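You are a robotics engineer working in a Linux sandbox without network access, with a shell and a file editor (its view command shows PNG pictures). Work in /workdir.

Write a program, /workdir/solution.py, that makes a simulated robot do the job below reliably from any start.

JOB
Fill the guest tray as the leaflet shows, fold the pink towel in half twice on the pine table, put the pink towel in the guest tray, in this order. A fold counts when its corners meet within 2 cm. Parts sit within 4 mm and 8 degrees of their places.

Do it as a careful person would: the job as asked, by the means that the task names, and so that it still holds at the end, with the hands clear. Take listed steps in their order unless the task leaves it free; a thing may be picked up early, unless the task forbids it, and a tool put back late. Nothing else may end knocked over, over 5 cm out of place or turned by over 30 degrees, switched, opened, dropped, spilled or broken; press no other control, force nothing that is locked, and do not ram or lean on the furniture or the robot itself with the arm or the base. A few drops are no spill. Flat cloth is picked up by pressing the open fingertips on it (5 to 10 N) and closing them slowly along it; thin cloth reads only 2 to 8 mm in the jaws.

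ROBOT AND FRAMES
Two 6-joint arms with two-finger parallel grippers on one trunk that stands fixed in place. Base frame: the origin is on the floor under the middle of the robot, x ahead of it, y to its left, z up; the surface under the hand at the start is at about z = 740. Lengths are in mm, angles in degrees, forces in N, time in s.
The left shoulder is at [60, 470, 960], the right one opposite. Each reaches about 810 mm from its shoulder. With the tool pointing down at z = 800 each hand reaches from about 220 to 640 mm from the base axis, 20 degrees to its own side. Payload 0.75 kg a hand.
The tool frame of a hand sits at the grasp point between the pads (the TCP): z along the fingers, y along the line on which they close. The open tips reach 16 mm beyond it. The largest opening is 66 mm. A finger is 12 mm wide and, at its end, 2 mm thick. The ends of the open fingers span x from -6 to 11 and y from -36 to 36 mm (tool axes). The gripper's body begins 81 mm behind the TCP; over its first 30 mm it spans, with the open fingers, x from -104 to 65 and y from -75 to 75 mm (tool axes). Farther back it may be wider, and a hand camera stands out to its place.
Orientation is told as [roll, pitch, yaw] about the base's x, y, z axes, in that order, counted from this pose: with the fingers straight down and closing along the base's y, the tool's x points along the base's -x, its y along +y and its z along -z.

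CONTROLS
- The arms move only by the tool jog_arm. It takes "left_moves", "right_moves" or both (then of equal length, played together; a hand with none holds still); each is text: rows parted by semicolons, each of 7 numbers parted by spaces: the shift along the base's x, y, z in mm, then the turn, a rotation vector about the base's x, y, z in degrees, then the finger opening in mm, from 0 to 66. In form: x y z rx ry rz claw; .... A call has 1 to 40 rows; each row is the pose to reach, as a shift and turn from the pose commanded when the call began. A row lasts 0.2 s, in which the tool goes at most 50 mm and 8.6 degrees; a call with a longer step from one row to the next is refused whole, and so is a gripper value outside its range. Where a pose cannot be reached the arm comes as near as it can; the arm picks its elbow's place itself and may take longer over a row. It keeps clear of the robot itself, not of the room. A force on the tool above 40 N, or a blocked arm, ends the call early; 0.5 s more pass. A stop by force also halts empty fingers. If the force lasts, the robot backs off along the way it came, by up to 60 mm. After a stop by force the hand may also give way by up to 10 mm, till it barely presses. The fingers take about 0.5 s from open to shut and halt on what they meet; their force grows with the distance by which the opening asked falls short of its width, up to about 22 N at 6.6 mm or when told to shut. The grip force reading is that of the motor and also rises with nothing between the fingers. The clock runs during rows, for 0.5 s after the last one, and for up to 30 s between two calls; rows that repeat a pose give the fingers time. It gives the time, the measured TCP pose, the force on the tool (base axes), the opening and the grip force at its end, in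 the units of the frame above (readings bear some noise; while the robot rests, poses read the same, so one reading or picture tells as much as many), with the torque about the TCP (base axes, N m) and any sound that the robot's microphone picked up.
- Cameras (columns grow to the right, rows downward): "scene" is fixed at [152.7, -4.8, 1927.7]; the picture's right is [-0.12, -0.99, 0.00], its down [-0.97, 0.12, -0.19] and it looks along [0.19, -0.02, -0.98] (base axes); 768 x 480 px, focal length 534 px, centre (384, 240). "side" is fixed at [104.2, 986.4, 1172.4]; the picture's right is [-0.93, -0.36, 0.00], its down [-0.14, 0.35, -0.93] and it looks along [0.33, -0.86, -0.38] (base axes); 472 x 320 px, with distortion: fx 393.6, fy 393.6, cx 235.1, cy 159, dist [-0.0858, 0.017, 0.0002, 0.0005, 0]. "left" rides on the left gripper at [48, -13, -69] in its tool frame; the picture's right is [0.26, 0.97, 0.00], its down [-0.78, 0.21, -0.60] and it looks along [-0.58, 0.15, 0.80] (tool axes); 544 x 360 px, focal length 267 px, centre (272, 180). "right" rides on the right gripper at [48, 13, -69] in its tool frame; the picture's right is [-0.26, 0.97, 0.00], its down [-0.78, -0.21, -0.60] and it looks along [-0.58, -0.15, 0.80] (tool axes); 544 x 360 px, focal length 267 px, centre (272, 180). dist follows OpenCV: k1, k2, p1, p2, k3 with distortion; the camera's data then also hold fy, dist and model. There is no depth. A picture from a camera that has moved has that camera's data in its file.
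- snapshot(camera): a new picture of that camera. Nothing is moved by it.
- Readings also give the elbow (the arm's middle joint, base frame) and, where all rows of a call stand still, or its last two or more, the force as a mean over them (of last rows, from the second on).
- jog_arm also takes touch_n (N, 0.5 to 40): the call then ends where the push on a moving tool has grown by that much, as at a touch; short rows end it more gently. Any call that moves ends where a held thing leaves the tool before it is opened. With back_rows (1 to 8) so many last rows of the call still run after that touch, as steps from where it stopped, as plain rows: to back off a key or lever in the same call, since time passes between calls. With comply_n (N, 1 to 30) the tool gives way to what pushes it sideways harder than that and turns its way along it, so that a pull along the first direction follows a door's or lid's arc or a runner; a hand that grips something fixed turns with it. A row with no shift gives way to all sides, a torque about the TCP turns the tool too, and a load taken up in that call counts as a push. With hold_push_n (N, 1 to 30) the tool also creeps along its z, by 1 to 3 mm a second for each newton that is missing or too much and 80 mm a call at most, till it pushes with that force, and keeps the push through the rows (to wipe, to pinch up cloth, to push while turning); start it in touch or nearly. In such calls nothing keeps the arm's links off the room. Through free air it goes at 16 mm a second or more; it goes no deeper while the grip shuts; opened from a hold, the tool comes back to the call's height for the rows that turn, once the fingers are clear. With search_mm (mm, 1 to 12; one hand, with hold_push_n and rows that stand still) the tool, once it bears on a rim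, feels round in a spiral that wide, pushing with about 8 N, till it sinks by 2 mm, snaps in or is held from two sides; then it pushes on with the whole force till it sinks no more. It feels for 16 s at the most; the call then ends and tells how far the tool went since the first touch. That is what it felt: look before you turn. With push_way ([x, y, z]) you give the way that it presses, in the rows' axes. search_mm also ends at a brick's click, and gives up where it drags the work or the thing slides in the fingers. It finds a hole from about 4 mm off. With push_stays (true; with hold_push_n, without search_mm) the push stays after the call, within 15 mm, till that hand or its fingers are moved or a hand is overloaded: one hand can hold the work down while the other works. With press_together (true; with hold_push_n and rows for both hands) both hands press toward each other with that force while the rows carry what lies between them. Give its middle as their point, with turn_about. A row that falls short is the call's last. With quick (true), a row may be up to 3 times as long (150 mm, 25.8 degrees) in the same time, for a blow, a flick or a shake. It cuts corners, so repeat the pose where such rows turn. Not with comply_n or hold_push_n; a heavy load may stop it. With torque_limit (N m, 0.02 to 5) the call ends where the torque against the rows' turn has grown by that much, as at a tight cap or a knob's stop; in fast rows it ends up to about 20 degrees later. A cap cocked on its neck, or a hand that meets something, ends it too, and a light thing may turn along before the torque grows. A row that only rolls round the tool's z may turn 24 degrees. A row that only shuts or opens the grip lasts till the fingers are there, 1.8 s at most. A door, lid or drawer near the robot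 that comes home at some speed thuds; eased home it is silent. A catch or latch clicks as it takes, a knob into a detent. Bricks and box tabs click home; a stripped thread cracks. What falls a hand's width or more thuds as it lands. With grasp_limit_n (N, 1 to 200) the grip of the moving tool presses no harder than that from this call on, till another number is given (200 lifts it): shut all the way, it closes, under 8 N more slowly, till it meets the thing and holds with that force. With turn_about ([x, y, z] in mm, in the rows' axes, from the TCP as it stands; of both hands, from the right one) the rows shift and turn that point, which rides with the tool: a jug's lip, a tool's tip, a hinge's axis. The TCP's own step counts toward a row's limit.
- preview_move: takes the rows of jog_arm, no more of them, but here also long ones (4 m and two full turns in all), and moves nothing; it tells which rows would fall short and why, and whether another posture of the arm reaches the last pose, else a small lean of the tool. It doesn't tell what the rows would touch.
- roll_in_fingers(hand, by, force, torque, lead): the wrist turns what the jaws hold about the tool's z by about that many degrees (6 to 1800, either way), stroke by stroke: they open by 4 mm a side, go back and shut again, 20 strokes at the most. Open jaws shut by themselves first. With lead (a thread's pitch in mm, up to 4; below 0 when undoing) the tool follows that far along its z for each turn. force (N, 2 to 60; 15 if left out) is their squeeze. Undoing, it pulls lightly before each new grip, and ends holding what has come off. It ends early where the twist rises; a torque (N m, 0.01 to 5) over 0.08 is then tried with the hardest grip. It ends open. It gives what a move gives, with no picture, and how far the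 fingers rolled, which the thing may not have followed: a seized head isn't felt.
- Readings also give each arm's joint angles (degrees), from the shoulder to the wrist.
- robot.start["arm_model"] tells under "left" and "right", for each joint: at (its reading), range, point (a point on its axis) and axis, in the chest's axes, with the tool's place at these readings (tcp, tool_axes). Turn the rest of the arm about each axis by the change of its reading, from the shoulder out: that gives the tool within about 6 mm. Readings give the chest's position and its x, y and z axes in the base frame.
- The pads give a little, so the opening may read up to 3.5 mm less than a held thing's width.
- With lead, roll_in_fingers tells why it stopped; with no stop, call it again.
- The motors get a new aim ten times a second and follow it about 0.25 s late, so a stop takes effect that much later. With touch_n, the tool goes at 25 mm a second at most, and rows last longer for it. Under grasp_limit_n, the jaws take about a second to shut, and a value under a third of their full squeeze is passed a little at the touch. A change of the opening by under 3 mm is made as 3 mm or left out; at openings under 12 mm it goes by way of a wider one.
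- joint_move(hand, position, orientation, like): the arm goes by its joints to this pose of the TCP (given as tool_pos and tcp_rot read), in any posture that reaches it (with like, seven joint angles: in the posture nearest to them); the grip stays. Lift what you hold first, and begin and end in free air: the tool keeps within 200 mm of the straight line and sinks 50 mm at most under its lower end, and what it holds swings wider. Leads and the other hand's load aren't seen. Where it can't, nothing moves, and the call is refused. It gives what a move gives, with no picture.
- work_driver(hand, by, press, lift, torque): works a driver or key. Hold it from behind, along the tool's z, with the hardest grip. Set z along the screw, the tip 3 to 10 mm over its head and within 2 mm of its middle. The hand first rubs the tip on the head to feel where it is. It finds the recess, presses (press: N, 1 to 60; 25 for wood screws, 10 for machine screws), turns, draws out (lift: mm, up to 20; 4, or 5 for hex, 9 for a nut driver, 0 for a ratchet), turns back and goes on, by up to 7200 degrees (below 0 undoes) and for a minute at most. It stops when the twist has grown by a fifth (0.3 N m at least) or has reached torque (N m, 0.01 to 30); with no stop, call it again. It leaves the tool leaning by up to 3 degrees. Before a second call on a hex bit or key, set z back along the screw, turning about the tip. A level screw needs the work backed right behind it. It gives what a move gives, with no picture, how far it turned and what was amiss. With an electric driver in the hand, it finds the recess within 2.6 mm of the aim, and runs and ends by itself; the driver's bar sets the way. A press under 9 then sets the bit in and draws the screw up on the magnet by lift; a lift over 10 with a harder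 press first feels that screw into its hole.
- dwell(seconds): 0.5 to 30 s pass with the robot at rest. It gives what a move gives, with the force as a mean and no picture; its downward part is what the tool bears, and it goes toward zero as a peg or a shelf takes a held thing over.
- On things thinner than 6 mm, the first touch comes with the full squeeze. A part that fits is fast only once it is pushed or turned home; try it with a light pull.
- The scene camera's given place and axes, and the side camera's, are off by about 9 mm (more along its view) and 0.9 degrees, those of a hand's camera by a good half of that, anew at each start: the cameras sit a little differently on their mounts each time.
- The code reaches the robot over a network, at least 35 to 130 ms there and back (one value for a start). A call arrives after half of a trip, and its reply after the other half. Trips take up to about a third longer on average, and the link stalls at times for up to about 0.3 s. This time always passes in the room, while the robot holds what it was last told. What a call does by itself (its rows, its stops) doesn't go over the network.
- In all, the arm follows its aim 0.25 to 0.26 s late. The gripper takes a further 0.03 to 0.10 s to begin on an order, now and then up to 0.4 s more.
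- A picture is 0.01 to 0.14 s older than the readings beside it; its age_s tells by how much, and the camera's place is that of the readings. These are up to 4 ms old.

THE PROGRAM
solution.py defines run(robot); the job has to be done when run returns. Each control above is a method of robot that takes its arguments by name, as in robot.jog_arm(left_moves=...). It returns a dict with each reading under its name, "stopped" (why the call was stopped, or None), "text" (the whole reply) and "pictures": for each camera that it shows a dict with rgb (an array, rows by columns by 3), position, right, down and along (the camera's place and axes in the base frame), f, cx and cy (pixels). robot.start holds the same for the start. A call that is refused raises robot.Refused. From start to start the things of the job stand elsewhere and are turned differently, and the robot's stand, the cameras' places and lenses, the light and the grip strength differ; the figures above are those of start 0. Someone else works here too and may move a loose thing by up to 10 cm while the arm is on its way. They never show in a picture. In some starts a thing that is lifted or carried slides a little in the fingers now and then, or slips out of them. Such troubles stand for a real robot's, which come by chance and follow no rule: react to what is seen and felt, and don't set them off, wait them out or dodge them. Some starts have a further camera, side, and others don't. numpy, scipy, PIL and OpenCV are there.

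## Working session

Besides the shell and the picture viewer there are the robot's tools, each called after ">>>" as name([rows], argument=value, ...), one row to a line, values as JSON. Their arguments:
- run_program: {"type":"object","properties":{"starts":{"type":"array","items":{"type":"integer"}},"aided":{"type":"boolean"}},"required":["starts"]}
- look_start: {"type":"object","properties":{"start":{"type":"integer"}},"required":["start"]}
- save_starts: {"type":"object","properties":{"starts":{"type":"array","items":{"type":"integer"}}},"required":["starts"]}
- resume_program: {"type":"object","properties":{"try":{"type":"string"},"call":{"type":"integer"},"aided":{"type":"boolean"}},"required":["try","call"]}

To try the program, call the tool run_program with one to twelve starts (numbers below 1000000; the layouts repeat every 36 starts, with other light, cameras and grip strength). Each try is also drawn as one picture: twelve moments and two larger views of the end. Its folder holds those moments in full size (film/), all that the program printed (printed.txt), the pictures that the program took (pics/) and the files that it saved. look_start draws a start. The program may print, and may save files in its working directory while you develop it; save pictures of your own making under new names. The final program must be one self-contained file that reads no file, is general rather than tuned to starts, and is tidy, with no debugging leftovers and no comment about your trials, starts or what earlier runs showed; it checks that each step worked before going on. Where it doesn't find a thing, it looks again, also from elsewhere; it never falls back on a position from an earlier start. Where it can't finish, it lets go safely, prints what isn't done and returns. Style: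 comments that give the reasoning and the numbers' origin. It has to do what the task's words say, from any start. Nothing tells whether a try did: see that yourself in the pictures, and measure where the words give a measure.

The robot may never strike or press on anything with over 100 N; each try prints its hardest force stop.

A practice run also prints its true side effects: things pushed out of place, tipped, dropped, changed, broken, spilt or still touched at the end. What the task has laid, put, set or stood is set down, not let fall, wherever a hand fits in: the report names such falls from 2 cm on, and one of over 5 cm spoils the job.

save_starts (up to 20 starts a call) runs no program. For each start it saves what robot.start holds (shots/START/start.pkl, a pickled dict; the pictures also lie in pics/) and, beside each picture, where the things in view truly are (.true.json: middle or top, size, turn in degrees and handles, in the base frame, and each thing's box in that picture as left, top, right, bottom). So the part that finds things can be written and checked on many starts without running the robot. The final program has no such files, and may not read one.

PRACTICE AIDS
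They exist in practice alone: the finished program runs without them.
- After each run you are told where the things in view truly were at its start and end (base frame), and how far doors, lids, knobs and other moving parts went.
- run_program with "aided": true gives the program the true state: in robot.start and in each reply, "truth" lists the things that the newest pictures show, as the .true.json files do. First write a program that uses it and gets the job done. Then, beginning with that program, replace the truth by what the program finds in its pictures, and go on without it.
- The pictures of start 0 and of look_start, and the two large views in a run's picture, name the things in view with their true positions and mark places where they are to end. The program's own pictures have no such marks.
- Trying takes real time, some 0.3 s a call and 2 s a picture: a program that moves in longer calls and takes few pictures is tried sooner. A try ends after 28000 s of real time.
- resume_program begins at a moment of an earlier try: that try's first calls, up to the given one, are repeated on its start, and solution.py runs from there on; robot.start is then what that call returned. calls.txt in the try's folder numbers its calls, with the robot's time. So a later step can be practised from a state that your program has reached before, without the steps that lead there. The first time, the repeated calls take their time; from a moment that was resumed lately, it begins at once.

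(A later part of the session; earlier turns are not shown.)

```bash
cd /workdir; cat dev/tw.py; cat dev/exp10.py; cat dev/hooks.py
```

```text
def tip_height(axes, opening):
    pts=np.vstack([finger_section(s,opening,0) for s in (-1,1)])
    return TABLE_Z-(pts@axes[2]).min()
def corners(): return np.array(TRUTH['pink towel']['own_corners'])
def flatv(v): return unit(np.asarray(v)*[1,1,0])
def bis(c,k): return flatv(unit(c[k-1]-c[k])+unit(c[(k+1)%4]-c[k]))
FT=np.array([2.5,0,TIP])
def d3(a,b): return np.int32((a-b).round(0)).tolist()
def tipat(a,spot,u,w,z=0):
    side=-np.sign(a[:,1]@u); f=np.array([2.5,side*w/2,TIP])
    return at_height(spot-a@f,tip_height(a,w)+z)
def paxes(hand,spot,u,lean,w=30,sgns=(1,-1)):
    best=[]
    for sgn in sgns:
        for tilt in range(-40,41,2):
          for l in range(lean,41,2):
            a=rot_vec(l*np.cross(u,UP))@tool_axes(heading(u)+90*sgn,tilt); p=tipat(a,spot,u,w)
            if hand.can_reach(p,a) and hand.can_reach(p+40*UP,a): best.append((abs(tilt)+2*(l-lean)+.1*abs(hand.joints(p,a)[5]),a)); break
    if not best: raise Failed('no reach')
    return min(best,key=lambda b:b[0])[1]
def depth(h,p,F): return 2+F/1.6*(norm((p-h.shoulder)[:2])/550)**2
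def pinch2(T,goals,s,W,lean,still,F=10,slide=0,cams=(),n=6,sgns={}):
    rig=T.rig; P={}; cl=np.cos(np.radians(lean))
    for h,(e,u) in goals.items():
        o=e+u*(s-W*cl-slide); a=paxes(h,o,u,lean,W,sgns.get(h,(1,-1))); P[h]=(o,u,a)
    T.travel({h:(tipat(a,o,u,W,40),a,W) for h,(o,u,a) in P.items()},20)
    for h,(o,u,a) in P.items(): rig.approach(h,(tipat(a,o,u,W,12),a))
    rig.move({h:[(tipat(a,o,u,W,-depth(h,o,F)),a)]+[(tipat(a,o+u*slide,u,W,-depth(h,o,F)),a)]*(slide>0) for h,(o,u,a) in P.items()},6,free=False)
    log(' down',[h.place-tipat(a,o+u*slide,u,W) for h,(o,u,a) in P.items()])
    if cams: film(T,*cams)
    rig.play({h:[(tipat(a,o+u*(slide+still*(W-w)*cl),u,w,-depth(h,o,F)),a,w) for w in [*np.linspace(W,0,n+1)[1:],0]] for h,(o,u,a) in P.items()},False)
    log(' closed',[(h.width,h.place-tipat(a,o+u*(slide+still*W*cl),u,0)) for h,(o,u,a) in P.items()])
    if cams: film(T,*cams)
    return P
def rel(h,c,u):
    d=c-(h.place+h.axes@FT); return np.array([d@u,d@np.cross(UP,u),d[2]]).round()
def tips(h): return h.place+h.axes@FT
def pose(a,spot,z): return at_height(spot-a@FT,tip_height(a,0)+z),a
def arc(T,ends,rise,z,n=14):
    """ends: hand:(spot,axes)"""
    paths={}
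    for h,(t,a1) in ends.items():
        f0=tips(h); paths[h]=[]; a0=h.pose()
        for th in np.arange(1,n+1)/n:
            e=(1-np.cos(np.pi*th))/4+th/2; a=h.between(a0,pose(a1,t,0),e)[1]
            paths[h].append(pose(a,f0+(t-f0)*e,rise*np.sin(np.pi*th)+z*th))
    T.rig.play(paths,False); log(' end',[(h.width,h.place-p[-1][0]) for h,p in paths.items()])
def release(T,out,opening=26,share=.5):
    rig=T.rig
    rig.play({h:[(h.place+u*w*share+UP*max(0,tip_height(h.axes,w)-tip_height(h.axes,0)),h.axes,w) for w in np.linspace(0,opening,4)[1:]] for h,u in out.items()},False)
    rig.move({h:[(h.place+u*20+UP*5,h.axes),(h.place+u*22+UP*60,h.axes)] for h,u in out.items()},15)
def wipe(T,goals,z,opening=0):
    """goals hand:(from,to,axes)"""
    rig=T.rig
    rig.move({h:[(*pose(a,p,35),opening)] for h,(p,q,a) in goals.items()},15)
    rig.move({h:[pose(a,p,z)] for h,(p,q,a) in goals.items()},6,free=False); f={h:tips(h) for h in goals}
    rig.move({h:[pose(a,q,z)] for h,(p,q,a) in goals.items()},4,free=False); log(' wiped',[(tips(h)-f[h],f[h][2]-740) for h in goals])
    rig.move({h:[raised(h.pose(),50)] for h in goals},12)
def pinch3(T,goals,s,W,lean,still,F=5,slide=0,cams=(),n=6,sgns={}):
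    rig=T.rig; P={}; cl=np.cos(np.radians(lean)); push=dict(hold_push_n=F,push_way=[0,0,-1])
    for h,(e,u) in goals.items():
        o=e+u*(s-W*cl-slide); a=paxes(h,o,u,lean,W,sgns.get(h,(1,-1))); P[h]=(o,u,a)
    T.travel({h:(tipat(a,o,u,W,40),a,W) for h,(o,u,a) in P.items()},20)
    for h,(o,u,a) in P.items(): rig.approach(h,(tipat(a,o,u,W,4),a))
    t=rig.time
    rig.play({h:[(tipat(a,o,u,W,1),a)]*5+[(tipat(a,o+u*d,u,W,1),a) for d in np.arange(4,slide+1,4)]+[(tipat(a,o+u*(slide+still*(W-w)*cl),u,w,1),a,w) for w in [*np.linspace(W,0,n+1)[1:],0]] for h,(o,u,a) in P.items()},False,**push)
    log(' closed %.1fs'%(rig.time-t),[(h.width,h.place-tipat(a,o+u*(slide+still*W*cl),u,0),h.force) for h,(o,u,a) in P.items()])
    if cams: film(T,*cams)
    for h,(o,u,a) in P.items(): rig.jump(h,h.place+25*UP,a)
    return P
@guarded
def run(robot):
    T=restore(robot,'/workdir/runs/020_start3/ck_flat.pkl'); T.side=True; rig=T.rig; L,R=rig.hands; rig.short=[]
    c=film(T,'scene'); T.towel=T.towel&False; FAR={R:1,L:2}; NEAR={R:0,L:3}
    def show(n): c=corners(); log(n,np.int32(c).tolist(),'sides',[round(norm(c[k]-c[k-1])) for k in range(4)],TRUTH['pink towel']['lies_open'],L.width,R.width); return c
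    pinch3(T,{h:(c[k],bis(c,k)) for h,k in FAR.items()},34,50,6,.8,6); show('pinched')
    x0,y0=288,-40; Y={R:y0+22,L:y0+428-22}; U={h:flatv([-1,-h.side,0]) for h in Y}
    A={h:paxes(h,np.array([x0+248,Y[h],0]),U[h],0,0,(h.side,)) for h in Y}
    rig.move({h:[pose(A[h],np.array([x,Y[h]+h.side*dy,0]),z) for x,dy,z in((x0+200,-10,80),(x0+90,-10,200),(x0+20,-10,300),(x0,0,285),(x0+10,0,240),(x0+190,0,50),(x0+248,0,12),(x0+248,0,5))] for h in Y},25,free=False); film(T,'side','scene'); show('laid')
    release(T,{h:-U[h] for h in Y}); c=show('released'); T.park(); film(T,'scene')
    pinch3(T,{h:(c[k],bis(c,k)) for h,k in FAR.items()},34,50,6,.8,6,sgns={h:(h.side,) for h in Y}); c=show('pinched')
    U={h:bis(c,k) for h,k in NEAR.items()}; E={h:c[k]+30*U[h] for h,k in NEAR.items()}
    A={h:paxes(h,E[h],U[h],20,0,(-h.side,)) for h in Y}
    arc(T,{h:(E[h],A[h]) for h in Y},90,14); show('over')
    release(T,{h:-U[h] for h in Y}); c=show('released'); log('fold1',[d3(c[FAR[h]],c[NEAR[h]]) for h in Y])
    T.park(); film(T,'scene'); checkpoint('fold1',T)
    along=flatv(c[0]-c[3]); across=np.cross(along,UP); across*=np.sign(across[0])
    for v in ((26,44,14,1,5,0),(28,34,25,.7,4,12),(28,44,14,1,8,0)):
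        c=corners(); e=c[3]+along*min(0,(c[2]-c[3])@along)+across*58
        P=pinch3(T,{L:(e,along)},*v,cams=('left',)); f=tips(L); a=P[L][2]
        rig.move({L:[pose(a,f+along*50,110)]},20,free=False); film(T,'left','side'); c=show('lifted %s'%(v,))
        if v[4]==8: break
        rig.move({L:[pose(a,f-along*0,20),pose(a,f-along*6,6)]},15,free=False); release(T,{L:-along}); c=show('back'); log(d3(c[2],c[3]))
    t=c[0]+across*58-along*20
    a=paxes(L,t,along,0,0,(int(np.sign(np.cross(along,L.axes@[1,0,0])[2])),))
    rig.move({L:[pose(a,f+(t-f)*e,z) for e,z in ((.4,175),(.6,170),(.85,80),(1,30),(1,18))]},20,free=False); film(T,'side','left'); show('over')
    release(T,{L:along}); c=show('released'); film(T,'left','side'); log('fold2',[d3(c[k],c[0]) for k in (1,2,3)])
    T.park(); film(T,'scene'); checkpoint('fold2',T)
    u=-along
    P=pinch3(T,{R:(c[0]+along*max((c-c[0])@along)+across*58,u)},44,50,32,.6,4,12,cams=('right','side')); c=show('pinched'); log('4',[d3(c[k],c[0]) for k in (1,2,3)])
    a=P[R][2]; f=tips(R); bay=T.tray.place+T.tray.pose()[1]@TOWEL_BAY[0]
    rig.move({R:[pose(a,f+u*30,120),pose(a,f+u*60,270)]},20,free=False); film(T,'side','scene'); c=show('hang'); log('4',[d3(c[k],c[0]) for k in (1,2,3)])
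    a1=rot_z(-heading(u))@a; e=bay+[-85,-5,0]
    rig.move({R:[pose(a1,e+[200,0,0],270)]},25,free=False); film(T,'side','scene')
    rig.move({R:[pose(a1,e+[195,0,0],200),pose(a1,e+[60,0,0],70),pose(a1,e,30),pose(a1,e,12)]},20,free=False); film(T,'side','right'); c=show('laid'); log(bay,'4',[d3(c[k],c[0]) for k in (1,2,3)])
    rig.grip({R:R.width+14},2); rig.move({R:[(R.place-28*R.axes[:,2],R.axes),(R.place-28*R.axes[:,2]+60*UP,R.axes)]},10); film(T,'side','right'); c=show('released'); log('4',[d3(c[k],c[0]) for k in (1,2,3)])
    T.park(); film(T,'scene')

# ---- dev hooks
import pickle, time, traceback, os
np.set_printoptions(linewidth=200,suppress=True,precision=1)
_log=open(os.environ.get('LOGFILE','log.txt'),'w')
def log(*a): print(*a,file=_log,flush=True)
def truth(r,name='pink towel'):
    for t in r.get('truth',[]):
        if t['name']==name and 'top' not in t: return t
REC=[]; TRUTH={}; CALLS=[]
class Recorder:
    def __init__(s,robot): s.r=robot; s.start=robot.start; s.Refused=robot.Refused; CALLS.append(('start',{},robot.start))
    def __getattr__(s,n):
        def f(**k):
            r=getattr(s.r,n)(**k); CALLS.append((n,k,r))
            for t in r.get('truth') or []:
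                if 'top' not in t: TRUTH[t['name']]=t
            if r.get('stopped'): log('STOP',r['stopped'])
            return r
        return f
def _rec_look(self,name):
    r=self.rig.robot.snapshot(camera=name); h=self.cameras[name].holder
    REC.append(dict(cam=name,pic=r['pictures'][name],q=h and h.q.copy(),width=h and h.width,truth=r.get('truth'),time=getattr(self.rig,'time',0)))
    log('LOOK',len(REC)-1,name,'t=%.1f'%getattr(self.rig,'time',0),'call',len(CALLS)-1)
    return self.take_in(name,r['pictures'][name])
World.look=_rec_look
def err(t):
    T=TRUTH.get(t.name)
    if T is None or t.local is None: return ''
    p,A=t.pose(); c=p+A[:,2]*t.solid[:,2].max()/2
    return 'err %s%s tilt %.1f/%s'%(c-T['centre'],' yaw %.1f'%wrap(t.yaw-T['yaw']-90,180) if 'soap' in t.name or 'tray' in t.name else '',np.degrees(np.arccos(min(1,A[2,2]))),T.get('tilt'))
_fit=World.fit; ONFIT=[]
def _log_fit(self,view,thing,*a,**k):
    self.last=None; ok=_fit(self,view,thing,*a,**k); L=self.last
    if L: log('   fit',thing.name,ok,'%d/%d/%d chi %.1f sd %.2f'%(L['good'].sum(),L['shown'].sum(),len(L['good']),L['chi'],L['misfit'][L['good']].std() if L['good'].any() else 9),err(thing) if ok else '')
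    for f in ONFIT: f(self,view,thing,ok,L)
    return ok
World.fit=_log_fit
def guarded(main):
    def run(robot):
        try: main(Recorder(robot))
        except Failed as e: print('FAILED',e); log('FAILED',e)
        except Exception as e: log(traceback.format_exc()); print('CRASH',repr(e)[:200])
        finally:
            if 'LOGFILE' not in os.environ: pickle.dump(REC,open('log.pkl','wb')); pickle.dump(CALLS,open('calls.pkl','wb'))
    return run
# checkpoints for resume_program
class _P(pickle.Pickler):
    def persistent_id(s,o):
        if isinstance(o,Recorder): return ('robot','')
        if isinstance(o,type) and globals().get(o.__name__) is o and o.__module__==Table.__module__: return ('class',o.__name__)
class _U(pickle.Unpickler):
    def persistent_load(s,p): return s.robot if p[0]=='robot' else globals()[p[1]]
BASE=[0]
def checkpoint(name,obj):
    n=BASE[0]+len(CALLS)-1; log('CHECKPOINT',name,'call',n,'t',obj.rig.time)
    if 'LOGFILE' not in os.environ:
        with open('ck_%s.pkl'%name,'wb') as f: _P(f).dump((n,obj))
def restore(robot,path):
    u=_U(open(path,'rb')); u.robot=robot; n,obj=u.load(); BASE[0]=n; return obj
def film(T,*cams):
    for c in cams:
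        if c=='side' and not getattr(T,'side',True): continue
        try: r=T.rig.robot.snapshot(camera=c)
        except T.rig.robot.Refused: T.side=False; continue
        h=T.world.cameras[c].holder if c!='side' else None
        REC.append(dict(cam=c,pic=r['pictures'][c],q=h and h.q.copy(),width=h and h.width,truth=r.get('truth'),time=T.rig.time))
    t=TRUTH.get('pink towel'); L,R=T.rig.hands
    log('FILM',len(REC)-1,'t%.0f'%T.rig.time,t and (np.int32(t['own_corners']).tolist(),t['lies_open']),'L',L.place.round(),L.width,'R',R.place.round(),R.width)
    return t and np.array(t['own_corners'])
```

```bash
cd /workdir; cat src/20_shapes.py src/40_table.py
```

```text
# --------------------------------------------------------------------------
# The things' shapes, in mm, each about the middle of its foot
# --------------------------------------------------------------------------

def ring(z, half_x, half_y=None, corner=None):
    """Points round a level circle, or round a rectangle with rounded corners."""
    half_y = half_x if half_y is None else half_y
    corner = half_x if corner is None else corner
    a = np.radians(np.arange(5.625, 360, 11.25))
    return np.stack([np.sign(np.cos(a)) * (half_x - corner) + corner * np.cos(a),
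                     np.sign(np.sin(a)) * (half_y - corner) + corner * np.sin(a), np.full(len(a), z)], 1)


class Piece:
    """A convex piece of a thing, whose outline shows as an edge of `colour`.
    The points `cut` close it where the thing goes on, so no edge is sought there."""

    def __init__(self, colour, points, cut=()):
        self.colour = colour
        self.points = np.vstack([*points, *cut])
        self.cut = np.arange(len(self.points)) >= sum(map(len, points))

    def beyond(self, normal, level):
        """What is left of it beyond a plane, or None."""
        depth = self.points @ normal - level
        if depth.min() >= 0 or depth.max() <= 0:
            return self if depth.min() >= 0 else None
        kept, lost = depth > 0, depth <= 0
        t = (depth[kept, None] / (depth[kept, None] - depth[lost]))[..., None]
        crossings = (self.points[kept, None] * (1 - t) + self.points[lost] * t).reshape(-1, 3)
        return Piece(self.colour, [self.points[kept & ~self.cut]], [self.points[kept & self.cut], crossings])


def bottle(colour):
    # The white label hides the colour below z = 38.
    return [Piece(colour, [ring(56, 15), ring(64, 10.5)], [ring(38, 15)]),
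            Piece(colour, [ring(78, 10.5), ring(79, 9.7)], [ring(64, 10.5)])]


def finger_section(side, width, back):
    """The corners of a finger's cross-section so far back from its tip, in
    tool axes. It is a wedge; the slopes come from its outline at five openings."""
    return np.array([[x, side * (width / 2 + y), TIP - back]
                     for x in (-2.5 - 0.365 * back, 7.5 + 0.193 * back) for y in (0.1 * back, 1.6 + 0.447 * back)])


def finger_pair(width):
    return [Piece("dark", [finger_section(side, width, 0)], [finger_section(side, width, 30)]) for side in (-1, 1)]


# The tray's pockets: middle, then half sizes and corner radius. They are cut into a board at z = 12.
BOARD_Z, POCKET_Z, TRAY_HEIGHT = 12.0, 5.0, 24.0
TRAY_HALF = np.array([140.0, 146.0])
POCKETS = {"soap dish": ((-78.0, -95.9), (44.4, 30.1, 0.5)), "tumbler": ((89.8, -95.9), (28.5,)),
           "guest shampoo": ((11.9, -117.5), (16.5,)), "guest lotion": ((11.9, -74.4), (16.5,))}
# The two compartments inside the walls: the middle of each one's floor, and its half sizes.
BOARD = (np.array([0.0, -95.5, BOARD_Z]), np.array([131.5, 42.0]))
TOWEL_BAY = (np.array([0.0, 47.0, POCKET_Z]), np.array([133.0, 92.0]))

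SHAPES = {
    "guest tray": [Piece("dark", [ring(z, *TRAY_HALF, 0.5) for z in (0, TRAY_HEIGHT)])]
    + [Piece("dark", [ring(BOARD_Z, *size) + [*middle, 0]]) for middle, size in POCKETS.values()],
    "soap dish": [Piece("white", [ring(20, 42.5, 28, 8.6), ring(19, 43, 28.5, 9.1)], [ring(10, 42.5, 28, 8.6)])],
    "guest soap": [Piece("yellow", [ring(z, 33 - k, 20 - k, 6 - k) for z, k in ((0, 4), (1.2, 1.2), (4, 0), (20, 0), (22.8, 1.2), (24, 4))])],
    # The tumbler's lower wall mirrors the wood and is no use.
    "tumbler": [Piece("teal", [ring(87.5, 28)], [ring(65, 27.5)])],
    "guest shampoo": bottle("orange"),
    "guest lotion": bottle("purple"),
}
# Each thing as one convex solid that stands on z = 0.
SOLIDS = {name: np.vstack([piece.points for piece in pieces] + [pieces[0].points * [1, 1, 0]])
          for name, pieces in SHAPES.items()}


# --------------------------------------------------------------------------
# The table: what stands on it, and how the hands get about above it
# --------------------------------------------------------------------------

CELL = 4.0
CORNER = np.array([120.0, -800.0])       # of the map, whose rows run along x
GROUND = np.stack(np.meshgrid(CORNER[0] + CELL * np.arange(200), CORNER[1] + CELL * np.arange(400), [TABLE_Z],
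                              indexing="ij"), -1)[:, :, 0]
HEAP_HEIGHT, LEAFLET_HEIGHT = 65.0, 270.0


def cells(points):
    """The map's (row, column) under each point."""
    return tuple(np.clip(((points[..., :2] - CORNER) / CELL).round().astype(int), 0, np.array(GROUND.shape[:2]) - 1).T)


def hull_mask(rows, columns):
    mask = np.zeros(GROUND.shape[:2], np.uint8)
    return cv2.fillConvexPoly(mask, cv2.convexHull(np.stack([columns, rows], 1).astype(np.int32)), 1) > 0


def gripper_points(hand, width):
    """Points all over the gripper, in tool axes: the fingers, the underside
    of the body as the robot's description gives it, and the camera."""
    fingers = [finger_section(side, width, back) for side in (-1, 1) for back in (0, 8, 16, 25, 35, 50, 65, 80, 97)]
    body = [[x, y, -81] for x in np.linspace(-104, 65, 12) for y in np.linspace(-75, 75, 11) if abs(y) < 35 or abs(x) < 45]
    camera = np.array(list(itertools.product((-16, 0, 16), repeat=3))) + [54, -14 * hand.side, -74]
    return np.vstack(fingers + [body, camera, ring(-120, 55)[::2], ring(-160, 50)[::2]])


class Table:
    """Keeps a map of heights and moves the hands clear of it."""

    def __init__(self, robot):
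        self.rig = Rig(robot)
        self.world = World(self.rig)
        self.things = self.world.things
        self.tray = self.things["guest tray"]
        self.top = self.towel = self.leaflet = np.zeros(GROUND.shape[:2], bool)

    def heights(self, without=(), margin=8.0):
        """The height of what is in the way at each cell, widened by a margin."""
        heights = np.maximum(self.towel * HEAP_HEIGHT, self.leaflet * LEAFLET_HEIGHT)
        for thing in self.things.values():
            if thing.local is not None and thing not in without and not thing.holder:
                own = hull_mask(*cells(thing.corners())) * (thing.corners()[:, 2].max() - TABLE_Z)
                for middle, half in (BOARD, TOWEL_BAY) if thing is self.tray else ():
                    own[hull_mask(*cells((ring(0, *half, 1) + middle) @ thing.local[1].T + thing.place))] = middle[2]
                heights = np.maximum(heights, own)
        size = 2 * int(margin / CELL) + 1
        return TABLE_Z + cv2.dilate(heights, cv2.getStructuringElement(cv2.MORPH_ELLIPSE, (size, size)))

    def bulk(self, hand):
        """The gripper and what it holds, as points in tool axes."""
        held = [thing.solid @ thing.local[1].T + thing.local[0] for thing in self.things.values() if thing.holder is hand]
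        return np.vstack([gripper_points(hand, hand.width)] + held)

    @staticmethod
    def clearance(points, pose, heights):
        points = points @ pose[1].T + pose[0]
        return (points[:, 2] - heights[cells(points)]).min()

    def route(self, hand, goal, clear, heights):
        """Three poses on one level that lead to over the goal. The level is as
        low as is safe, and a load goes round tall things, so that it falls least if it slips."""
        points, start = self.bulk(hand), hand.pose()
        half = hand.between(start, goal, 0.5)

        def through(via):
            poses = [blend(a, b, t) for a, b in ((start, via), (via, goal)) for t in np.linspace(0, 1, 25)]
            level = max(pose[0][2] + clear - self.clearance(points, pose, heights) for pose in poses)
            poses = [raised(pose, max(0, level - pose[0][2])) for pose in poses]
            awkward = sum(not hand.can_pass(*pose) for pose in poses[2:-2:3])
            return level + 0.1 * (norm(via[0] - start[0]) + norm(goal[0] - via[0])) + 1000 * awkward, [poses[0], poses[25], poses[-1]]

        routes = [through(half)]
        if routes[0][0] > 1500 or any(thing.holder is hand for thing in self.things.values()):
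            spots = GROUND[::10, ::10][ndimage.binary_erosion(self.top, iterations=8)[::10, ::10]] + (half[0][2] - TABLE_Z) * UP
            routes += [through((spot, half[1])) for spot in spots
                       if norm(spot - half[0]) < 0.6 * norm(goal[0] - start[0]) and hand.can_reach(spot, half[1])]
        return min(routes, key=lambda route: route[0])[1]

    def travel(self, goals, clear=15.0, step=40.0):
        """Bring each hand to its pose: straight up, across, and straight down."""
        heights = self.heights(margin=16)
        self.rig.move({hand: self.route(hand, goal, clear, heights) + [goal] for hand, goal in goals.items()}, step)
        self.rig.expect(goals)

    def park(self, *hands):
        """Beside the shoulders, where the arms hide nothing from the scene camera."""
        goals = {hand: (np.array([230, 630 * hand.side, 1020.0]), tool_axes(20 * hand.side))
                 for hand in hands or self.rig.hands}
        away = {hand: goal for hand, goal in goals.items() if norm(hand.place - goal[0]) > 40}
        if away:
            heights = self.heights(margin=16)
            self.rig.move({hand: self.route(hand, goal, 40, heights) + [goal] for hand, goal in away.items()}, 48)
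        for hand, goal in goals.items():
            if not hand.in_step or norm(hand.place - goal[0]) > 40 or abs(hand.q[3]) > 90:
                self.rig.jump(hand, *goal)

    def overview(self):
        """Park, and map the table from the scene camera. Returns the view."""
        self.park()
        view = self.world.look("scene")
        uv = view.project(GROUND)
        wood, pink, white = ((sample(view.likeness(colour), uv) > 0.5) & view.within(uv, 0) for colour in ("wood", "pink", "white"))
        self.top = hull_mask(*np.nonzero(blobs(ndimage.binary_opening(wood, iterations=3))[0]))
        self.towel = np.any(blobs(ndimage.binary_opening(pink, iterations=2), 100) + [np.zeros_like(pink)], axis=0)
        # The leaflet is the one white thing on the table of over 100 square centimetres.
        sheets = blobs(ndimage.binary_opening(white & ndimage.binary_erosion(self.top, iterations=3)), 10000 / CELL ** 2)
        self.leaflet = hull_mask(*np.nonzero(sheets[0])) if sheets else np.zeros_like(white)
        return view

    def look_pose(self, hand, target, yaw, tilt, distance):
        """A pose from which the target shows between the fingers, just beyond their tips."""
        eye, axes = self.world.cameras[hand.name].local
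        tool = tool_axes(yaw, tilt)
        return target - tool @ (eye + distance * axes @ unit([0, -0.3, 1])), tool

    def follow(self, view, thing, near=None):
        """Fit a thing where it was, or else find it where it has got to."""
        return thing.local is not None and self.world.fit(view, thing) or self.world.find(view, thing, near)

    def survey(self):
        """Find the things, then let each hand look at them from several sides,
        which tells the filter the arm's errors."""
        rig, world = self.rig, self.world
        for hand in rig.hands:
            rig.jump(hand, at_height(hand.place, max(hand.place[2], 1020)), hand.axes)
        view = self.overview()
        for thing in self.things.values():
            world.find(view, thing)
        parts = [thing.place for thing in self.things.values() if thing is not self.tray and thing.local is not None]
        if self.tray.local is None or not parts:
            raise Failed("the tray and its parts are not to be seen")
        targets = {rig.left: np.mean(parts, axis=0), rig.right: self.tray.place}
        with_fingers = set()
        for turn, tilt, distance in ((0, 0, 360), (55, 12, 340), (10, -18, 300), (-55, 10, 340), (-10, 32, 330)):
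            poses = {hand: self.look_pose(hand, target, hand.bearing(target) + turn * hand.side, tilt, distance)
                     for hand, target in targets.items()}
            self.travel(poses, 50)
            for hand in rig.hands:
                view = world.look(hand.name)
                if hand not in with_fingers and world.find_fingers(view):
                    with_fingers.add(hand)
                for thing in self.things.values():
                    if thing.local is not None:
                        world.fit(view, thing, least=0.35)
        if len(with_fingers) < 2:
            raise Failed("a hand's camera does not show its fingers")
```

```bash
cd /workdir; cat src/30_vision.py
```

```text
# --------------------------------------------------------------------------
# Pictures
# --------------------------------------------------------------------------

def ramp(v, low, high):
    return np.clip((v - low) / (high - low), 0, 1)


def grown(mask, px):
    return cv2.dilate(mask.astype(np.uint8), cv2.getStructuringElement(cv2.MORPH_ELLIPSE, (2 * px + 1,) * 2)) > 0


def blobs(mask, least=1):
    """The mask's connected parts of at least so many pixels, largest first."""
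    count, labels, stats, _ = cv2.connectedComponentsWithStats(mask.astype(np.uint8))
    areas = stats[1:, cv2.CC_STAT_AREA]
    return [labels == k + 1 for k in np.argsort(-areas)[:25] if areas[k] >= least]


def sample(image, uv):
    return ndimage.map_coordinates(image, [uv[..., 1], uv[..., 0]], order=1, mode="nearest")


def compose(a, b):
    """The pose b, given in the frame a, in the frame that a is given in."""
    return a[0] + a[1] @ b[0], a[1] @ b[1]


def relative(a, b):
    """The pose b as seen from the pose a."""
    return a[1].T @ (b[0] - a[0]), a[1].T @ b[1]


def inverse(a):
    return -a[1].T @ a[0], a[1].T


def raised(pose, by):
    return pose[0] + by * UP, pose[1]


def given_pose(picture):
    axes = np.array([picture["right"], picture["down"], picture["along"]], float).T
    return np.array(picture["position"], float), Rotation.from_matrix(axes).as_matrix()


class Body:
    """A camera or a thing. Its pose is kept in the base frame or, while it
    has a holder, in that hand's tool frame."""

    def __init__(self, name, pose=None, holder=None):
        self.name, self.local, self.holder = name, pose, holder
        self.pieces = SHAPES.get(name)
        self.solid = SOLIDS.get(name)
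        self.handled = False

    def nudged(self, d):
        return self.local[0] + d[:3], rot_vec(d[3:]) @ self.local[1]

    def pose(self):
        return compose(self.holder.pose(), self.local) if self.holder else self.local

    @property
    def place(self):
        return self.pose()[0]

    @property
    def yaw(self):
        return heading(self.pose()[1][:, 0])

    @property
    def upright(self):
        return self.pose()[1][2, 2] > 0.7

    def corners(self):
        """The points of its solid, in the base frame."""
        p, axes = self.pose()
        return self.solid @ axes.T + p


class View:
    """One picture. Colours are taken as log ratios and counted from the
    wood's, which cancels the camera's cast, the light and the shadows."""

    def __init__(self, picture, camera):
        self.camera, self.hand = camera, camera.holder
        self.f = picture["f"]
        self.centre = np.array([picture["cx"], picture["cy"]]) - 0.5
        self.q = self.hand and self.hand.q
        self.rgb = picture["rgb"]
        r, g, b = self.planes = cv2.split(cv2.GaussianBlur(self.rgb.astype(np.float32), (0, 0), 0.6) + 8)
        tones = np.stack([np.log(r / g), np.log(b / g), np.log((r + g + b) / 3)])
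        self.size = np.array(r.shape[::-1])
        if camera.wood is None:
            camera.wood = self.wood_tones(tones)
        self.red, self.blue, self.light = tones - camera.wood[:, None, None]
        self.maps = {}

    def wood_tones(self, tones):
        """The commonest warm, light colour on the table ahead of the robot."""
        uv = np.stack(np.meshgrid(*map(np.arange, self.size)), -1)
        ground = self.hit(uv, TABLE_Z)
        ahead = (np.abs(ground[..., 0] - 580) < 300) & (np.abs(ground[..., 1]) < 550)
        warm = ahead & (tones[0] - tones[1] > 0.2) & (tones[1] < -0.1)
        return np.median(tones[:, warm & (tones[2] > np.median(tones[2, warm]) - 0.2)], axis=1)

    def likeness(self, colour):
        """How much each pixel has of a colour, mostly from 0 to 1. The limits
        lie between the clusters that the things form in (red, blue, light)."""
        if colour not in self.maps:
            red, blue, light = self.red, self.blue, self.light
            self.maps[colour] = np.float32({
                "dark": lambda: -1.5 * np.exp(light),
                "brown": lambda: ramp(light, -0.3, -0.6) * ramp(red, -0.1, 0.0) * ramp(blue, 0.6, 0.45),
                "white": lambda: ramp(blue - red, 0.05, 0.45) * ramp(red, 0.06, -0.04) * ramp(red, -0.55, -0.35)
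                * ramp(light, -0.9, -0.55),
                "yellow": lambda: ramp(blue, -0.05, -0.35) * ramp(red + 0.15 * blue, 0.08, -0.02),
                "orange": lambda: ramp(red - blue, 0.1, 0.5) * ramp(red, -0.04, 0.04) * ramp(blue, 0.05, -0.05)
                * ramp(light, -1.5, -1.0),
                "teal": lambda: ramp(red, -0.2, -0.7) * ramp(blue, 0.0, 0.2),
                "purple": lambda: ramp(blue - 0.7 * np.abs(red - 0.08), 0.3, 0.7),
                "pink": lambda: ramp(blue, 0.05, 0.3) * ramp(red, -0.05, 0.07) * ramp(blue - 0.7 * red, 0.62, 0.5)
                * ramp(light + 2 * blue + red, 0.15, 0.5),
                "robot": lambda: (light < -0.7) & (red < 0.03) & (red > -0.45) & (blue > 0.1) & (blue < 0.6),
                "wood": lambda: (np.abs(red) < 0.12) & (np.abs(blue - 0.02) < 0.16) & (light > -0.7),
            }[colour]())
        return self.maps[colour]

    def sharpen(self, uv, normals):
        """A likeness puts an edge up to 2 px toward its darker side. This is the
        way from there, along the normal, to where the plain colours change."""
        line, way = np.arange(-2, 2.01, 0.5), np.zeros(len(uv))
        for _ in range(3):
            at = uv[:, None] + (way[:, None] + line)[..., None] * normals[:, None]
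            change = np.diff(np.stack([sample(plane, at) for plane in self.planes], -1), axis=1)
            weight = np.maximum(np.einsum("ijk,ik->ij", change, change.sum(1)), 1e-3) ** 2
            way = np.clip(way + weight @ (line[1:] - 0.25) / weight.sum(1), -2, 2)
        return way

    def carrier(self, d=0.0):
        return self.hand.tool(self.q + self.hand.zero + d) if self.hand else (np.zeros(3), np.eye(3))

    def pose(self):
        return compose(self.carrier(), self.camera.local)

    def pixels(self, points):
        """Where points given in the camera's own frame appear."""
        return points[..., :2] / np.maximum(points[..., 2:], 1.0) * self.f + self.centre

    def project(self, points):
        eye, axes = self.pose()
        return self.pixels((np.asarray(points) - eye) @ axes)

    def hit(self, uv, z):
        """Where the rays through these pixels come down to the height z."""
        eye, axes = self.pose()
        flat = (np.asarray(uv, float) - self.centre) / self.f
        rays = np.concatenate([flat, np.ones_like(flat[..., :1])], -1) @ axes.T
        return eye + rays * (z - eye[2]) / np.minimum(rays[..., 2:], -1e-3)

    def within(self, uv, margin=3):
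        return ((uv > margin) & (uv < self.size - 1 - margin)).all(-1)

    def outline(self, pieces, pose):
        """Points along the outlines of a thing at this pose in the camera's
        frame: in the thing's frame, with their outward normals in the picture."""
        hulls, points, normals = [], [], []
        for piece in pieces:
            piece = piece.beyond(pose[1][2], 8 - pose[0][2])
            if piece is None:
                continue
            uv = self.pixels(piece.points @ pose[1].T + pose[0])
            order = cv2.convexHull(uv.astype(np.float32), returnPoints=False)[:, 0]
            hulls.append(uv[order].astype(np.float32))
            a, b = order, np.roll(order, -1)
            keep = ~(piece.cut[a] & piece.cut[b])
            a, b = a[keep], b[keep]
            lengths = np.linalg.norm(uv[b] - uv[a], axis=1)
            ends = np.cumsum(lengths)
            along = np.arange(0.5, lengths.sum() - 0.1, np.clip(lengths.sum() / 70, 1.5, 7))
            k = np.searchsorted(ends, along)
            t = (1 - (ends[k] - along) / lengths[k])[:, None]
            near, far = (piece.points[end[k]] @ pose[1][2:].T + pose[0][2] for end in (a, b))
            t = t * near / (t * near + (1 - t) * far)    # evenly spaced in the picture
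            points.append(piece.points[a[k]] * (1 - t) + piece.points[b[k]] * t)
            normals.append(unit(uv[b[k]] - uv[a[k]])[:, ::-1] * [1, -1])
        if not points:
            return np.zeros((0, 3)), np.zeros((0, 2))
        points, normals = np.vstack(points), np.vstack(normals)
        if len(pieces) == len(POCKETS) + 1:
            # The tray's walls hide the edges of its pockets from a low eye.
            eye = -pose[1].T @ pose[0]
            rim = points + (eye - points) * (TRAY_HEIGHT - BOARD_Z) / (eye[2] - BOARD_Z)
            shown = (np.abs(points[:, 2] - BOARD_Z) > 0.01) | (np.abs(rim - BOARD[0])[:, :2] < BOARD[1]).all(1)
        else:
            outside = self.pixels(points @ pose[1].T + pose[0]) + normals
            shown = np.array([all(cv2.pointPolygonTest(hull, tuple(p), False) < 0 for hull in hulls)
                              for p in outside], bool)
        return points[shown], normals[shown]


# --------------------------------------------------------------------------
# What the robot believes: its own errors and the things' poses
# --------------------------------------------------------------------------

# Spreads (three shifts in mm, three turns in degrees) of a thing that has just been found or put down.
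STANDING = (60, 60, 0.3, 0.2, 0.2, 15)
# The share of each joint's error that changes with the posture, in degrees, and the way it takes to change.
SAG, SAG_WAY = 0.15, 200.0
SHIFT = (7, 7, 4, 0, 0, 0)


class World:
    """A Kalman filter over the joints' offsets, the cameras' mounts and the
    things' poses. Each outline that is fitted to a picture improves them all,
    so the arms' errors of several degrees are learnt as the work goes on."""

    def __init__(self, rig):
        self.rig = rig
        start = rig.robot.start["pictures"]
        self.cameras = {"scene": Body("scene", given_pose(start["scene"]))}
        self.told_mounts = {hand: relative(hand.tool(hand.q), given_pose(start[hand.name])) for hand in rig.hands}
        self.cameras.update({hand.name: Body(hand.name, mount, hand) for hand, mount in self.told_mounts.items()})
        self.things = {name: Body(name) for name in SHAPES}
        self.fingers = {hand: Body("fingers", (np.zeros(3), np.eye(3)), hand) for hand in rig.hands}
        blocks = [*self.cameras.values(), *self.things.values(), *self.fingers.values(),
                  *itertools.product(rig.hands, ("offset", "sag", "shift")), "swell"]
        self.block = {key: slice(6 * k, 6 * k + 6) for k, key in enumerate(blocks)}
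        self.cov = np.zeros((6 * len(blocks),) * 2)
        # The errors' sizes are those that the robot's description gives.
        for camera in self.cameras.values():
            camera.wood = None
            self.doubt(camera, (6, 4, 7, 0.4, 0.4, 0.4) if camera.holder else (9, 9, 16, 0.8, 0.8, 0.8))
        for hand in rig.hands:
            self.doubt((hand, "offset"), (0.6, 0.6, 0.8, 2, 2, 2))
            self.doubt((hand, "sag"), (SAG,) * 6)
            self.doubt((hand, "shift"), SHIFT)
        self.sag = {hand: np.zeros(6) for hand in rig.hands}
        self.last_seen_from = {hand: hand.place for hand in rig.hands}

    def doubt(self, key, spread):
        """Forget what was known about a block, but for its mean."""
        k = self.block[key]
        self.cov[k], self.cov[:, k] = 0, 0
        self.cov[k, k] = np.diag(np.square(spread))

    def loosen(self, things, spread):
        """Allow for some things having been nudged as one."""
        together = np.zeros((len(self.cov), 6))
        for thing in things:
            together[self.block[thing]] = np.eye(6)
            together[self.block[thing]][:3, 3:] = np.radians(np.cross(np.eye(3), thing.place - things[0].place)).T
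        self.cov += together @ np.diag(np.square(spread)) @ together.T

    def look(self, name):
        return self.take_in(name, self.rig.robot.snapshot(camera=name)["pictures"][name])

    def take_in(self, name, picture):
        hand = self.cameras[name].holder
        if hand:
            # The camera's pose is told more finely, and later, than the tool's.
            p, axes = compose(given_pose(picture), inverse(self.told_mounts[hand]))
            q = hand.joints(p + hand.shift, axes, hand.q)
            if q is not None and np.abs(q - hand.q).max() < 1:
                hand.q = q
        view = View(picture, self.cameras[name])
        if hand:
            place = view.carrier()[0]
            kept = 0.98 * np.exp(-norm(place - self.last_seen_from[hand]) / SAG_WAY)
            self.last_seen_from[hand] = place
            k = self.block[hand, "sag"]
            self.cov[k] *= kept
            self.cov[:, k] *= kept
            self.cov[k, k] += (1 - kept ** 2) * SAG ** 2 * np.eye(6)
            hand.zero = hand.zero - (1 - kept) * self.sag[hand]
            self.sag[hand] = kept * self.sag[hand]
            self.fingers[hand].pieces = finger_pair(hand.width)
        return view

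    def seen_pose(self, view, thing, d=None):
        """A thing's pose in the camera's frame, with the belief changed by d."""
        d = np.zeros(len(self.cov)) if d is None else d
        eye, pose = view.camera.nudged(d[self.block[view.camera]]), thing.nudged(d[self.block[thing]])
        if thing.holder is not view.hand:
            if view.hand:
                offset, sag, shift = (d[self.block[view.hand, kind]] for kind in ("offset", "sag", "shift"))
                eye = compose(view.carrier(offset + sag), eye)
                eye = eye[0] + shift[:3], eye[1]
            if thing.holder:
                pose = compose(thing.holder.pose(), pose)
        return relative(eye, pose)

    def hidden(self, view, thing):
        """The pixels where the robot or another thing may cover this one."""
        cover = np.zeros(view.size[::-1], np.uint8)
        if thing.name != "fingers":
            cover |= cv2.morphologyEx(np.uint8(view.likeness("robot")), cv2.MORPH_OPEN, np.ones((3, 3)))
        if thing.name == "guest tray":
            cover |= view.likeness("pink") > 0.5
        depth = norm(self.seen_pose(view, thing)[0])
        for other in [*self.things.values(), self.fingers.get(view.hand)]:
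            if other is None or other is thing or other.local is None or other.name == "guest tray":
                continue
            p, axes = self.seen_pose(view, other)
            if thing.name == "guest tray" or other.holder or norm(p) < depth:
                for points in [piece.points for piece in other.pieces] if other.solid is None else [other.solid]:
                    seen = points @ axes.T + p
                    if seen[:, 2].min() > 8:
                        cv2.fillConvexPoly(cover, cv2.convexHull(np.int32(view.pixels(seen).round())), 1)
        return grown(cover, 4 if view.hand else 2)

    def match(self, view, thing, span, hidden=None):
        """Slide the thing's outline over the picture by up to `span` pixels.
        Returns the best contrast across it, and that shift."""
        pose = self.seen_pose(view, thing)
        points, normals = view.outline(thing.pieces, pose)
        uv = view.pixels(points @ pose[1].T + pose[0])
        shown = view.within(uv)
        if hidden is not None:
            shown &= sample(np.float32(hidden), uv) < 0.5
        if shown.sum() < 10:
            return 0.0, np.zeros(2)
        uv, normals = uv[shown], normals[shown]
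        image, best = view.likeness(thing.pieces[0].colour), np.zeros(2)
        for step, reach in ((max(1.0, span / 12), span), (0.5, max(1.0, span / 12))):
            line = np.arange(-reach, reach + 0.01, step)
            shifts = best + np.stack(np.meshgrid(line, line), -1).reshape(-1, 2)
            at, across = uv + shifts[:, None], normals * max(1.5, step)
            scores = np.clip(sample(image, at - across) - sample(image, at + across), -0.5, 0.7).mean(1)
            best = shifts[scores.argmax()]
        return scores.max(), best

    def fit(self, view, thing, share=0.55, least=0.2):
        """Fit the thing's outline to the picture's edges. The belief is updated
        only if edges lie along `share` of what is not hidden and `least` of
        the whole, and the change is plausible. Returns whether it was."""
        # Blur and the colour's limits shift a whole outline in or out, so its size tells little.
        self.doubt("swell", (0.5, 0, 0, 0, 0, 0))
        keys = ["swell", view.camera, thing] + [key for key in self.block if isinstance(key, tuple) and key[0] is view.hand]
        free = np.concatenate([np.arange(len(self.cov))[self.block[key]] for key in keys])
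        free = free[np.diag(self.cov)[free] > 0]
        prior = self.cov[np.ix_(free, free)]
        image, hidden = view.likeness(thing.pieces[0].colour), self.hidden(view, thing)
        d = np.zeros(len(self.cov))
        for round_, reach in enumerate((7, 5, 4, 3, 2.5, 2.5)):
            pose = self.seen_pose(view, thing, d)
            points, normals = view.outline(thing.pieces, pose)
            seen = points @ pose[1].T + pose[0]
            uv = view.pixels(seen) + d[free[0]] * normals
            shown, whole = view.within(uv), len(uv)
            if shown.sum() < 12:
                return False
            points, normals, seen, uv = points[shown], normals[shown], seen[shown], uv[shown]
            slopes = [np.ones(len(uv))]
            for k in free[1:]:
                p, axes = self.seen_pose(view, thing, d + 0.01 * (np.arange(len(d)) == k))
                slopes.append(((view.pixels(points @ axes.T + p) - view.pixels(seen)) * normals).sum(1) / 0.01)
            slopes = np.array(slopes).T
            shift = np.zeros(2)
            if round_ == 0:
                spread = np.sqrt(np.einsum("ij,jk,ik->i", slopes, prior, slopes).max())
                shift = self.match(view, thing, np.clip(3 * spread, 3, 48 if view.hand else 10), hidden)[1]
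            offsets, found = nearest_edges(image, uv + shift, normals, reach if view.hand else 0.6 * reach)
            if view.hand:    # in the scene's coarse picture, shadows lie too close to the edges
                offsets += view.sharpen(uv + shift + offsets[:, None] * normals, normals)
            offsets += normals @ shift
            column, row = np.clip(uv + shift, 0, view.size - 1).round().astype(int).T
            shown = ~hidden[row, column] & view.within(uv + shift)
            found &= shown
            if found.sum() < 12:
                return False
            # An edge is good to 0.4 px and a shape to 0.2 mm; neighbours err alike, so 20 count at most.
            noise = np.hypot(0.4, 0.2 * view.f / seen[:, 2])
            misfit = offsets - normals @ shift
            for _ in range(3):
                weights = found / (1 + (misfit / (noise * reach / 2)) ** 2) / noise ** 2 / max(1, found.sum() / 20)
                information = slopes.T @ (weights[:, None] * slopes)
                step = np.linalg.solve(information + np.linalg.inv(prior),
                                       slopes.T @ (weights * (offsets + slopes @ d[free])))
                misfit = offsets - slopes @ (step - d[free])
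            d[free] = step
        good = found & (np.abs(misfit) < 2.5 * noise)
        pull = np.linalg.solve(prior, d[free])
        self.last = dict(uv=uv, normals=normals, offsets=offsets, good=good, shown=shown, chi=pull @ d[free], misfit=misfit, points=points, swell=d[free[0]])
        if good.sum() < max(12, share * shown.sum(), min(least * whole, 45)) or pull @ d[free] > 45:
            return False
        link = self.cov[:, free].copy()
        self.cov -= link @ np.linalg.solve(np.eye(len(free)) + information @ prior, information) @ link.T
        self.cov = (self.cov + self.cov.T) / 2
        self.correct(link @ pull)
        return True

    def correct(self, d):
        for key, k in self.block.items():
            if isinstance(key, tuple):
                hand, kind = key
                if kind == "shift":
                    hand.shift, hand.shoulder = hand.shift + d[k][:3], hand.shoulder + d[k][:3]
                else:
                    hand.zero = hand.zero + d[k]
                if kind == "sag":
                    self.sag[hand] = self.sag[hand] + d[k]
            elif isinstance(key, Body) and key.local is not None:
                key.local = key.nudged(d[k])

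    def find_fingers(self, view):
        """The first fit of the fingers, which tells where their camera sits.
        It may be 20 mm off along its view, which makes them a quarter larger."""
        camera, fingers = view.camera, self.fingers[view.hand]
        p, axes = camera.local
        trials = []
        for depth in range(-21, 22, 3):
            camera.local = (p + depth * axes[:, 2], axes)
            for span in (48, 8):
                score, shift = self.match(view, fingers, span)
                # A shift in the picture is mostly one of the camera across its view.
                away = (TIP * UP - camera.local[0]) @ axes[:, 2]
                camera.local = (camera.local[0] - axes[:, :2] @ shift * away / view.f, axes)
            trials.append((score, camera.local))
        camera.local = max(trials, key=lambda trial: trial[0])[1]
        if self.fit(view, fingers, 0.75):
            return True
        camera.local = (p, axes)
        return False

    def footing(self, place):
        """The height at which a thing would stand here, and the spread of its pose."""
        tray = self.things["guest tray"]
        if tray.local is not None and (np.abs(relative(tray.local, (place, DOWN))[0][:2]) < TRAY_HALF).all():
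            return TABLE_Z + 8, (60, 60, 4, 3, 3, 15)
        return TABLE_Z, STANDING

    def find(self, view, thing, near=None):
        """Look for a thing anywhere on the table, or within 160 mm of `near`:
        try its outline at each patch of its colour. Returns whether it is there."""
        tray = thing.name == "guest tray"
        top = thing.solid[:, 2].max()
        # Of the turns that look alike, the one nearest to the last is kept, since a grasp may be planned on it.
        last = 0 if thing.local is None or not thing.upright else thing.yaw
        if top < 30:
            stances = [rot_z(yaw) for yaw in (range(-45, 46, 3) if tray else last + np.arange(-90, 90, 10))]
        else:    # a round thing that has been in a hand may have toppled
            stances = [rot_z(last)] + [rot_z(yaw) @ rot_y(90) for yaw in range(0, 360 * thing.handled, 12)]
        before, trials = (thing.local, thing.holder, self.cov.copy()), []
        thing.holder = None
        for blob in blobs(view.likeness("brown" if tray else thing.pieces[0].colour) > 0.5, 15):
            middle = np.argwhere(blob).mean(0)[::-1]
            z, spread = (TABLE_Z, STANDING) if tray else self.footing(view.hit(middle, TABLE_Z + 0.8 * top))
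            place = at_height(view.hit(middle, z + 0.8 * top), z)
            if not (150 < place[0] < 900 and abs(place[1]) < 800) or near is not None and norm(place - near) > 160:
                continue
            corners = view.project(np.vstack([piece.points for piece in thing.pieces]) + place)
            size = blob.sum() / cv2.contourArea(cv2.convexHull(np.float32(corners)))
            # The leaflet and the walls have white patches too, but no wood round them.
            around = grown(blob, 7) & ~grown(blob, 3) & ~(view.likeness("robot") > 0)
            wooden = np.max([view.likeness(colour) for colour in ("wood", "brown", "pink")], 0)[around].sum() > 0.5 * around.sum()
            if not 0.15 < size < 2.5 or near is None and not wooden:
                continue
            for axes in stances:
                head = 0.8 * top * axes[:, 2]
                height = z + head[2] - (thing.solid @ axes[2]).min()
                thing.local = (view.hit(middle, height) - head, axes)
                score, shift = self.match(view, thing, np.clip(0.5 * np.sqrt(blob.sum()), 4, 40))
                trials.append((score * (1 if axes[2, 2] > 0.5 else 0.9), (view.hit(middle + shift, height) - head, axes), spread))
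        for score, thing.local, spread in sorted(trials, key=lambda trial: -trial[0])[:2]:
            self.doubt(thing, spread)
            if score > 0.2 and self.fit(view, thing, least=0.45):
                return True
        thing.local, thing.holder, self.cov = before
        return False


def nearest_edges(image, uv, normals, reach):
    """Along each normal, the offset of the steepest fall within `reach`
    pixels, to a fraction of a pixel, and whether there is a clear one."""
    line = np.arange(-reach - 1, reach + 1.01, 0.5)
    profile = sample(image, uv[:, None] + line[:, None] * normals[:, None])
    fall, line = profile[:, :-3] - profile[:, 3:], (line[:-3] + line[3:]) / 2
    rows = np.arange(len(uv))
    k = np.clip((fall * np.exp(-0.5 * (line / reach) ** 2)).argmax(1), 1, len(line) - 2)
    for _ in range(2):
        k = np.clip(k + (fall[rows, k + 1] > fall[rows, k]) - (fall[rows, k - 1] > fall[rows, k]), 1, len(line) - 2)
    a, b, c = (fall[rows, k + i] for i in (-1, 0, 1))
    offsets = line[k] + 0.5 * np.clip((a - c) / (2 * np.minimum(a - 2 * b + c, -1e-6)), -1, 1)
    return offsets, (b > 0.08) & (b >= a) & (b >= c)
```

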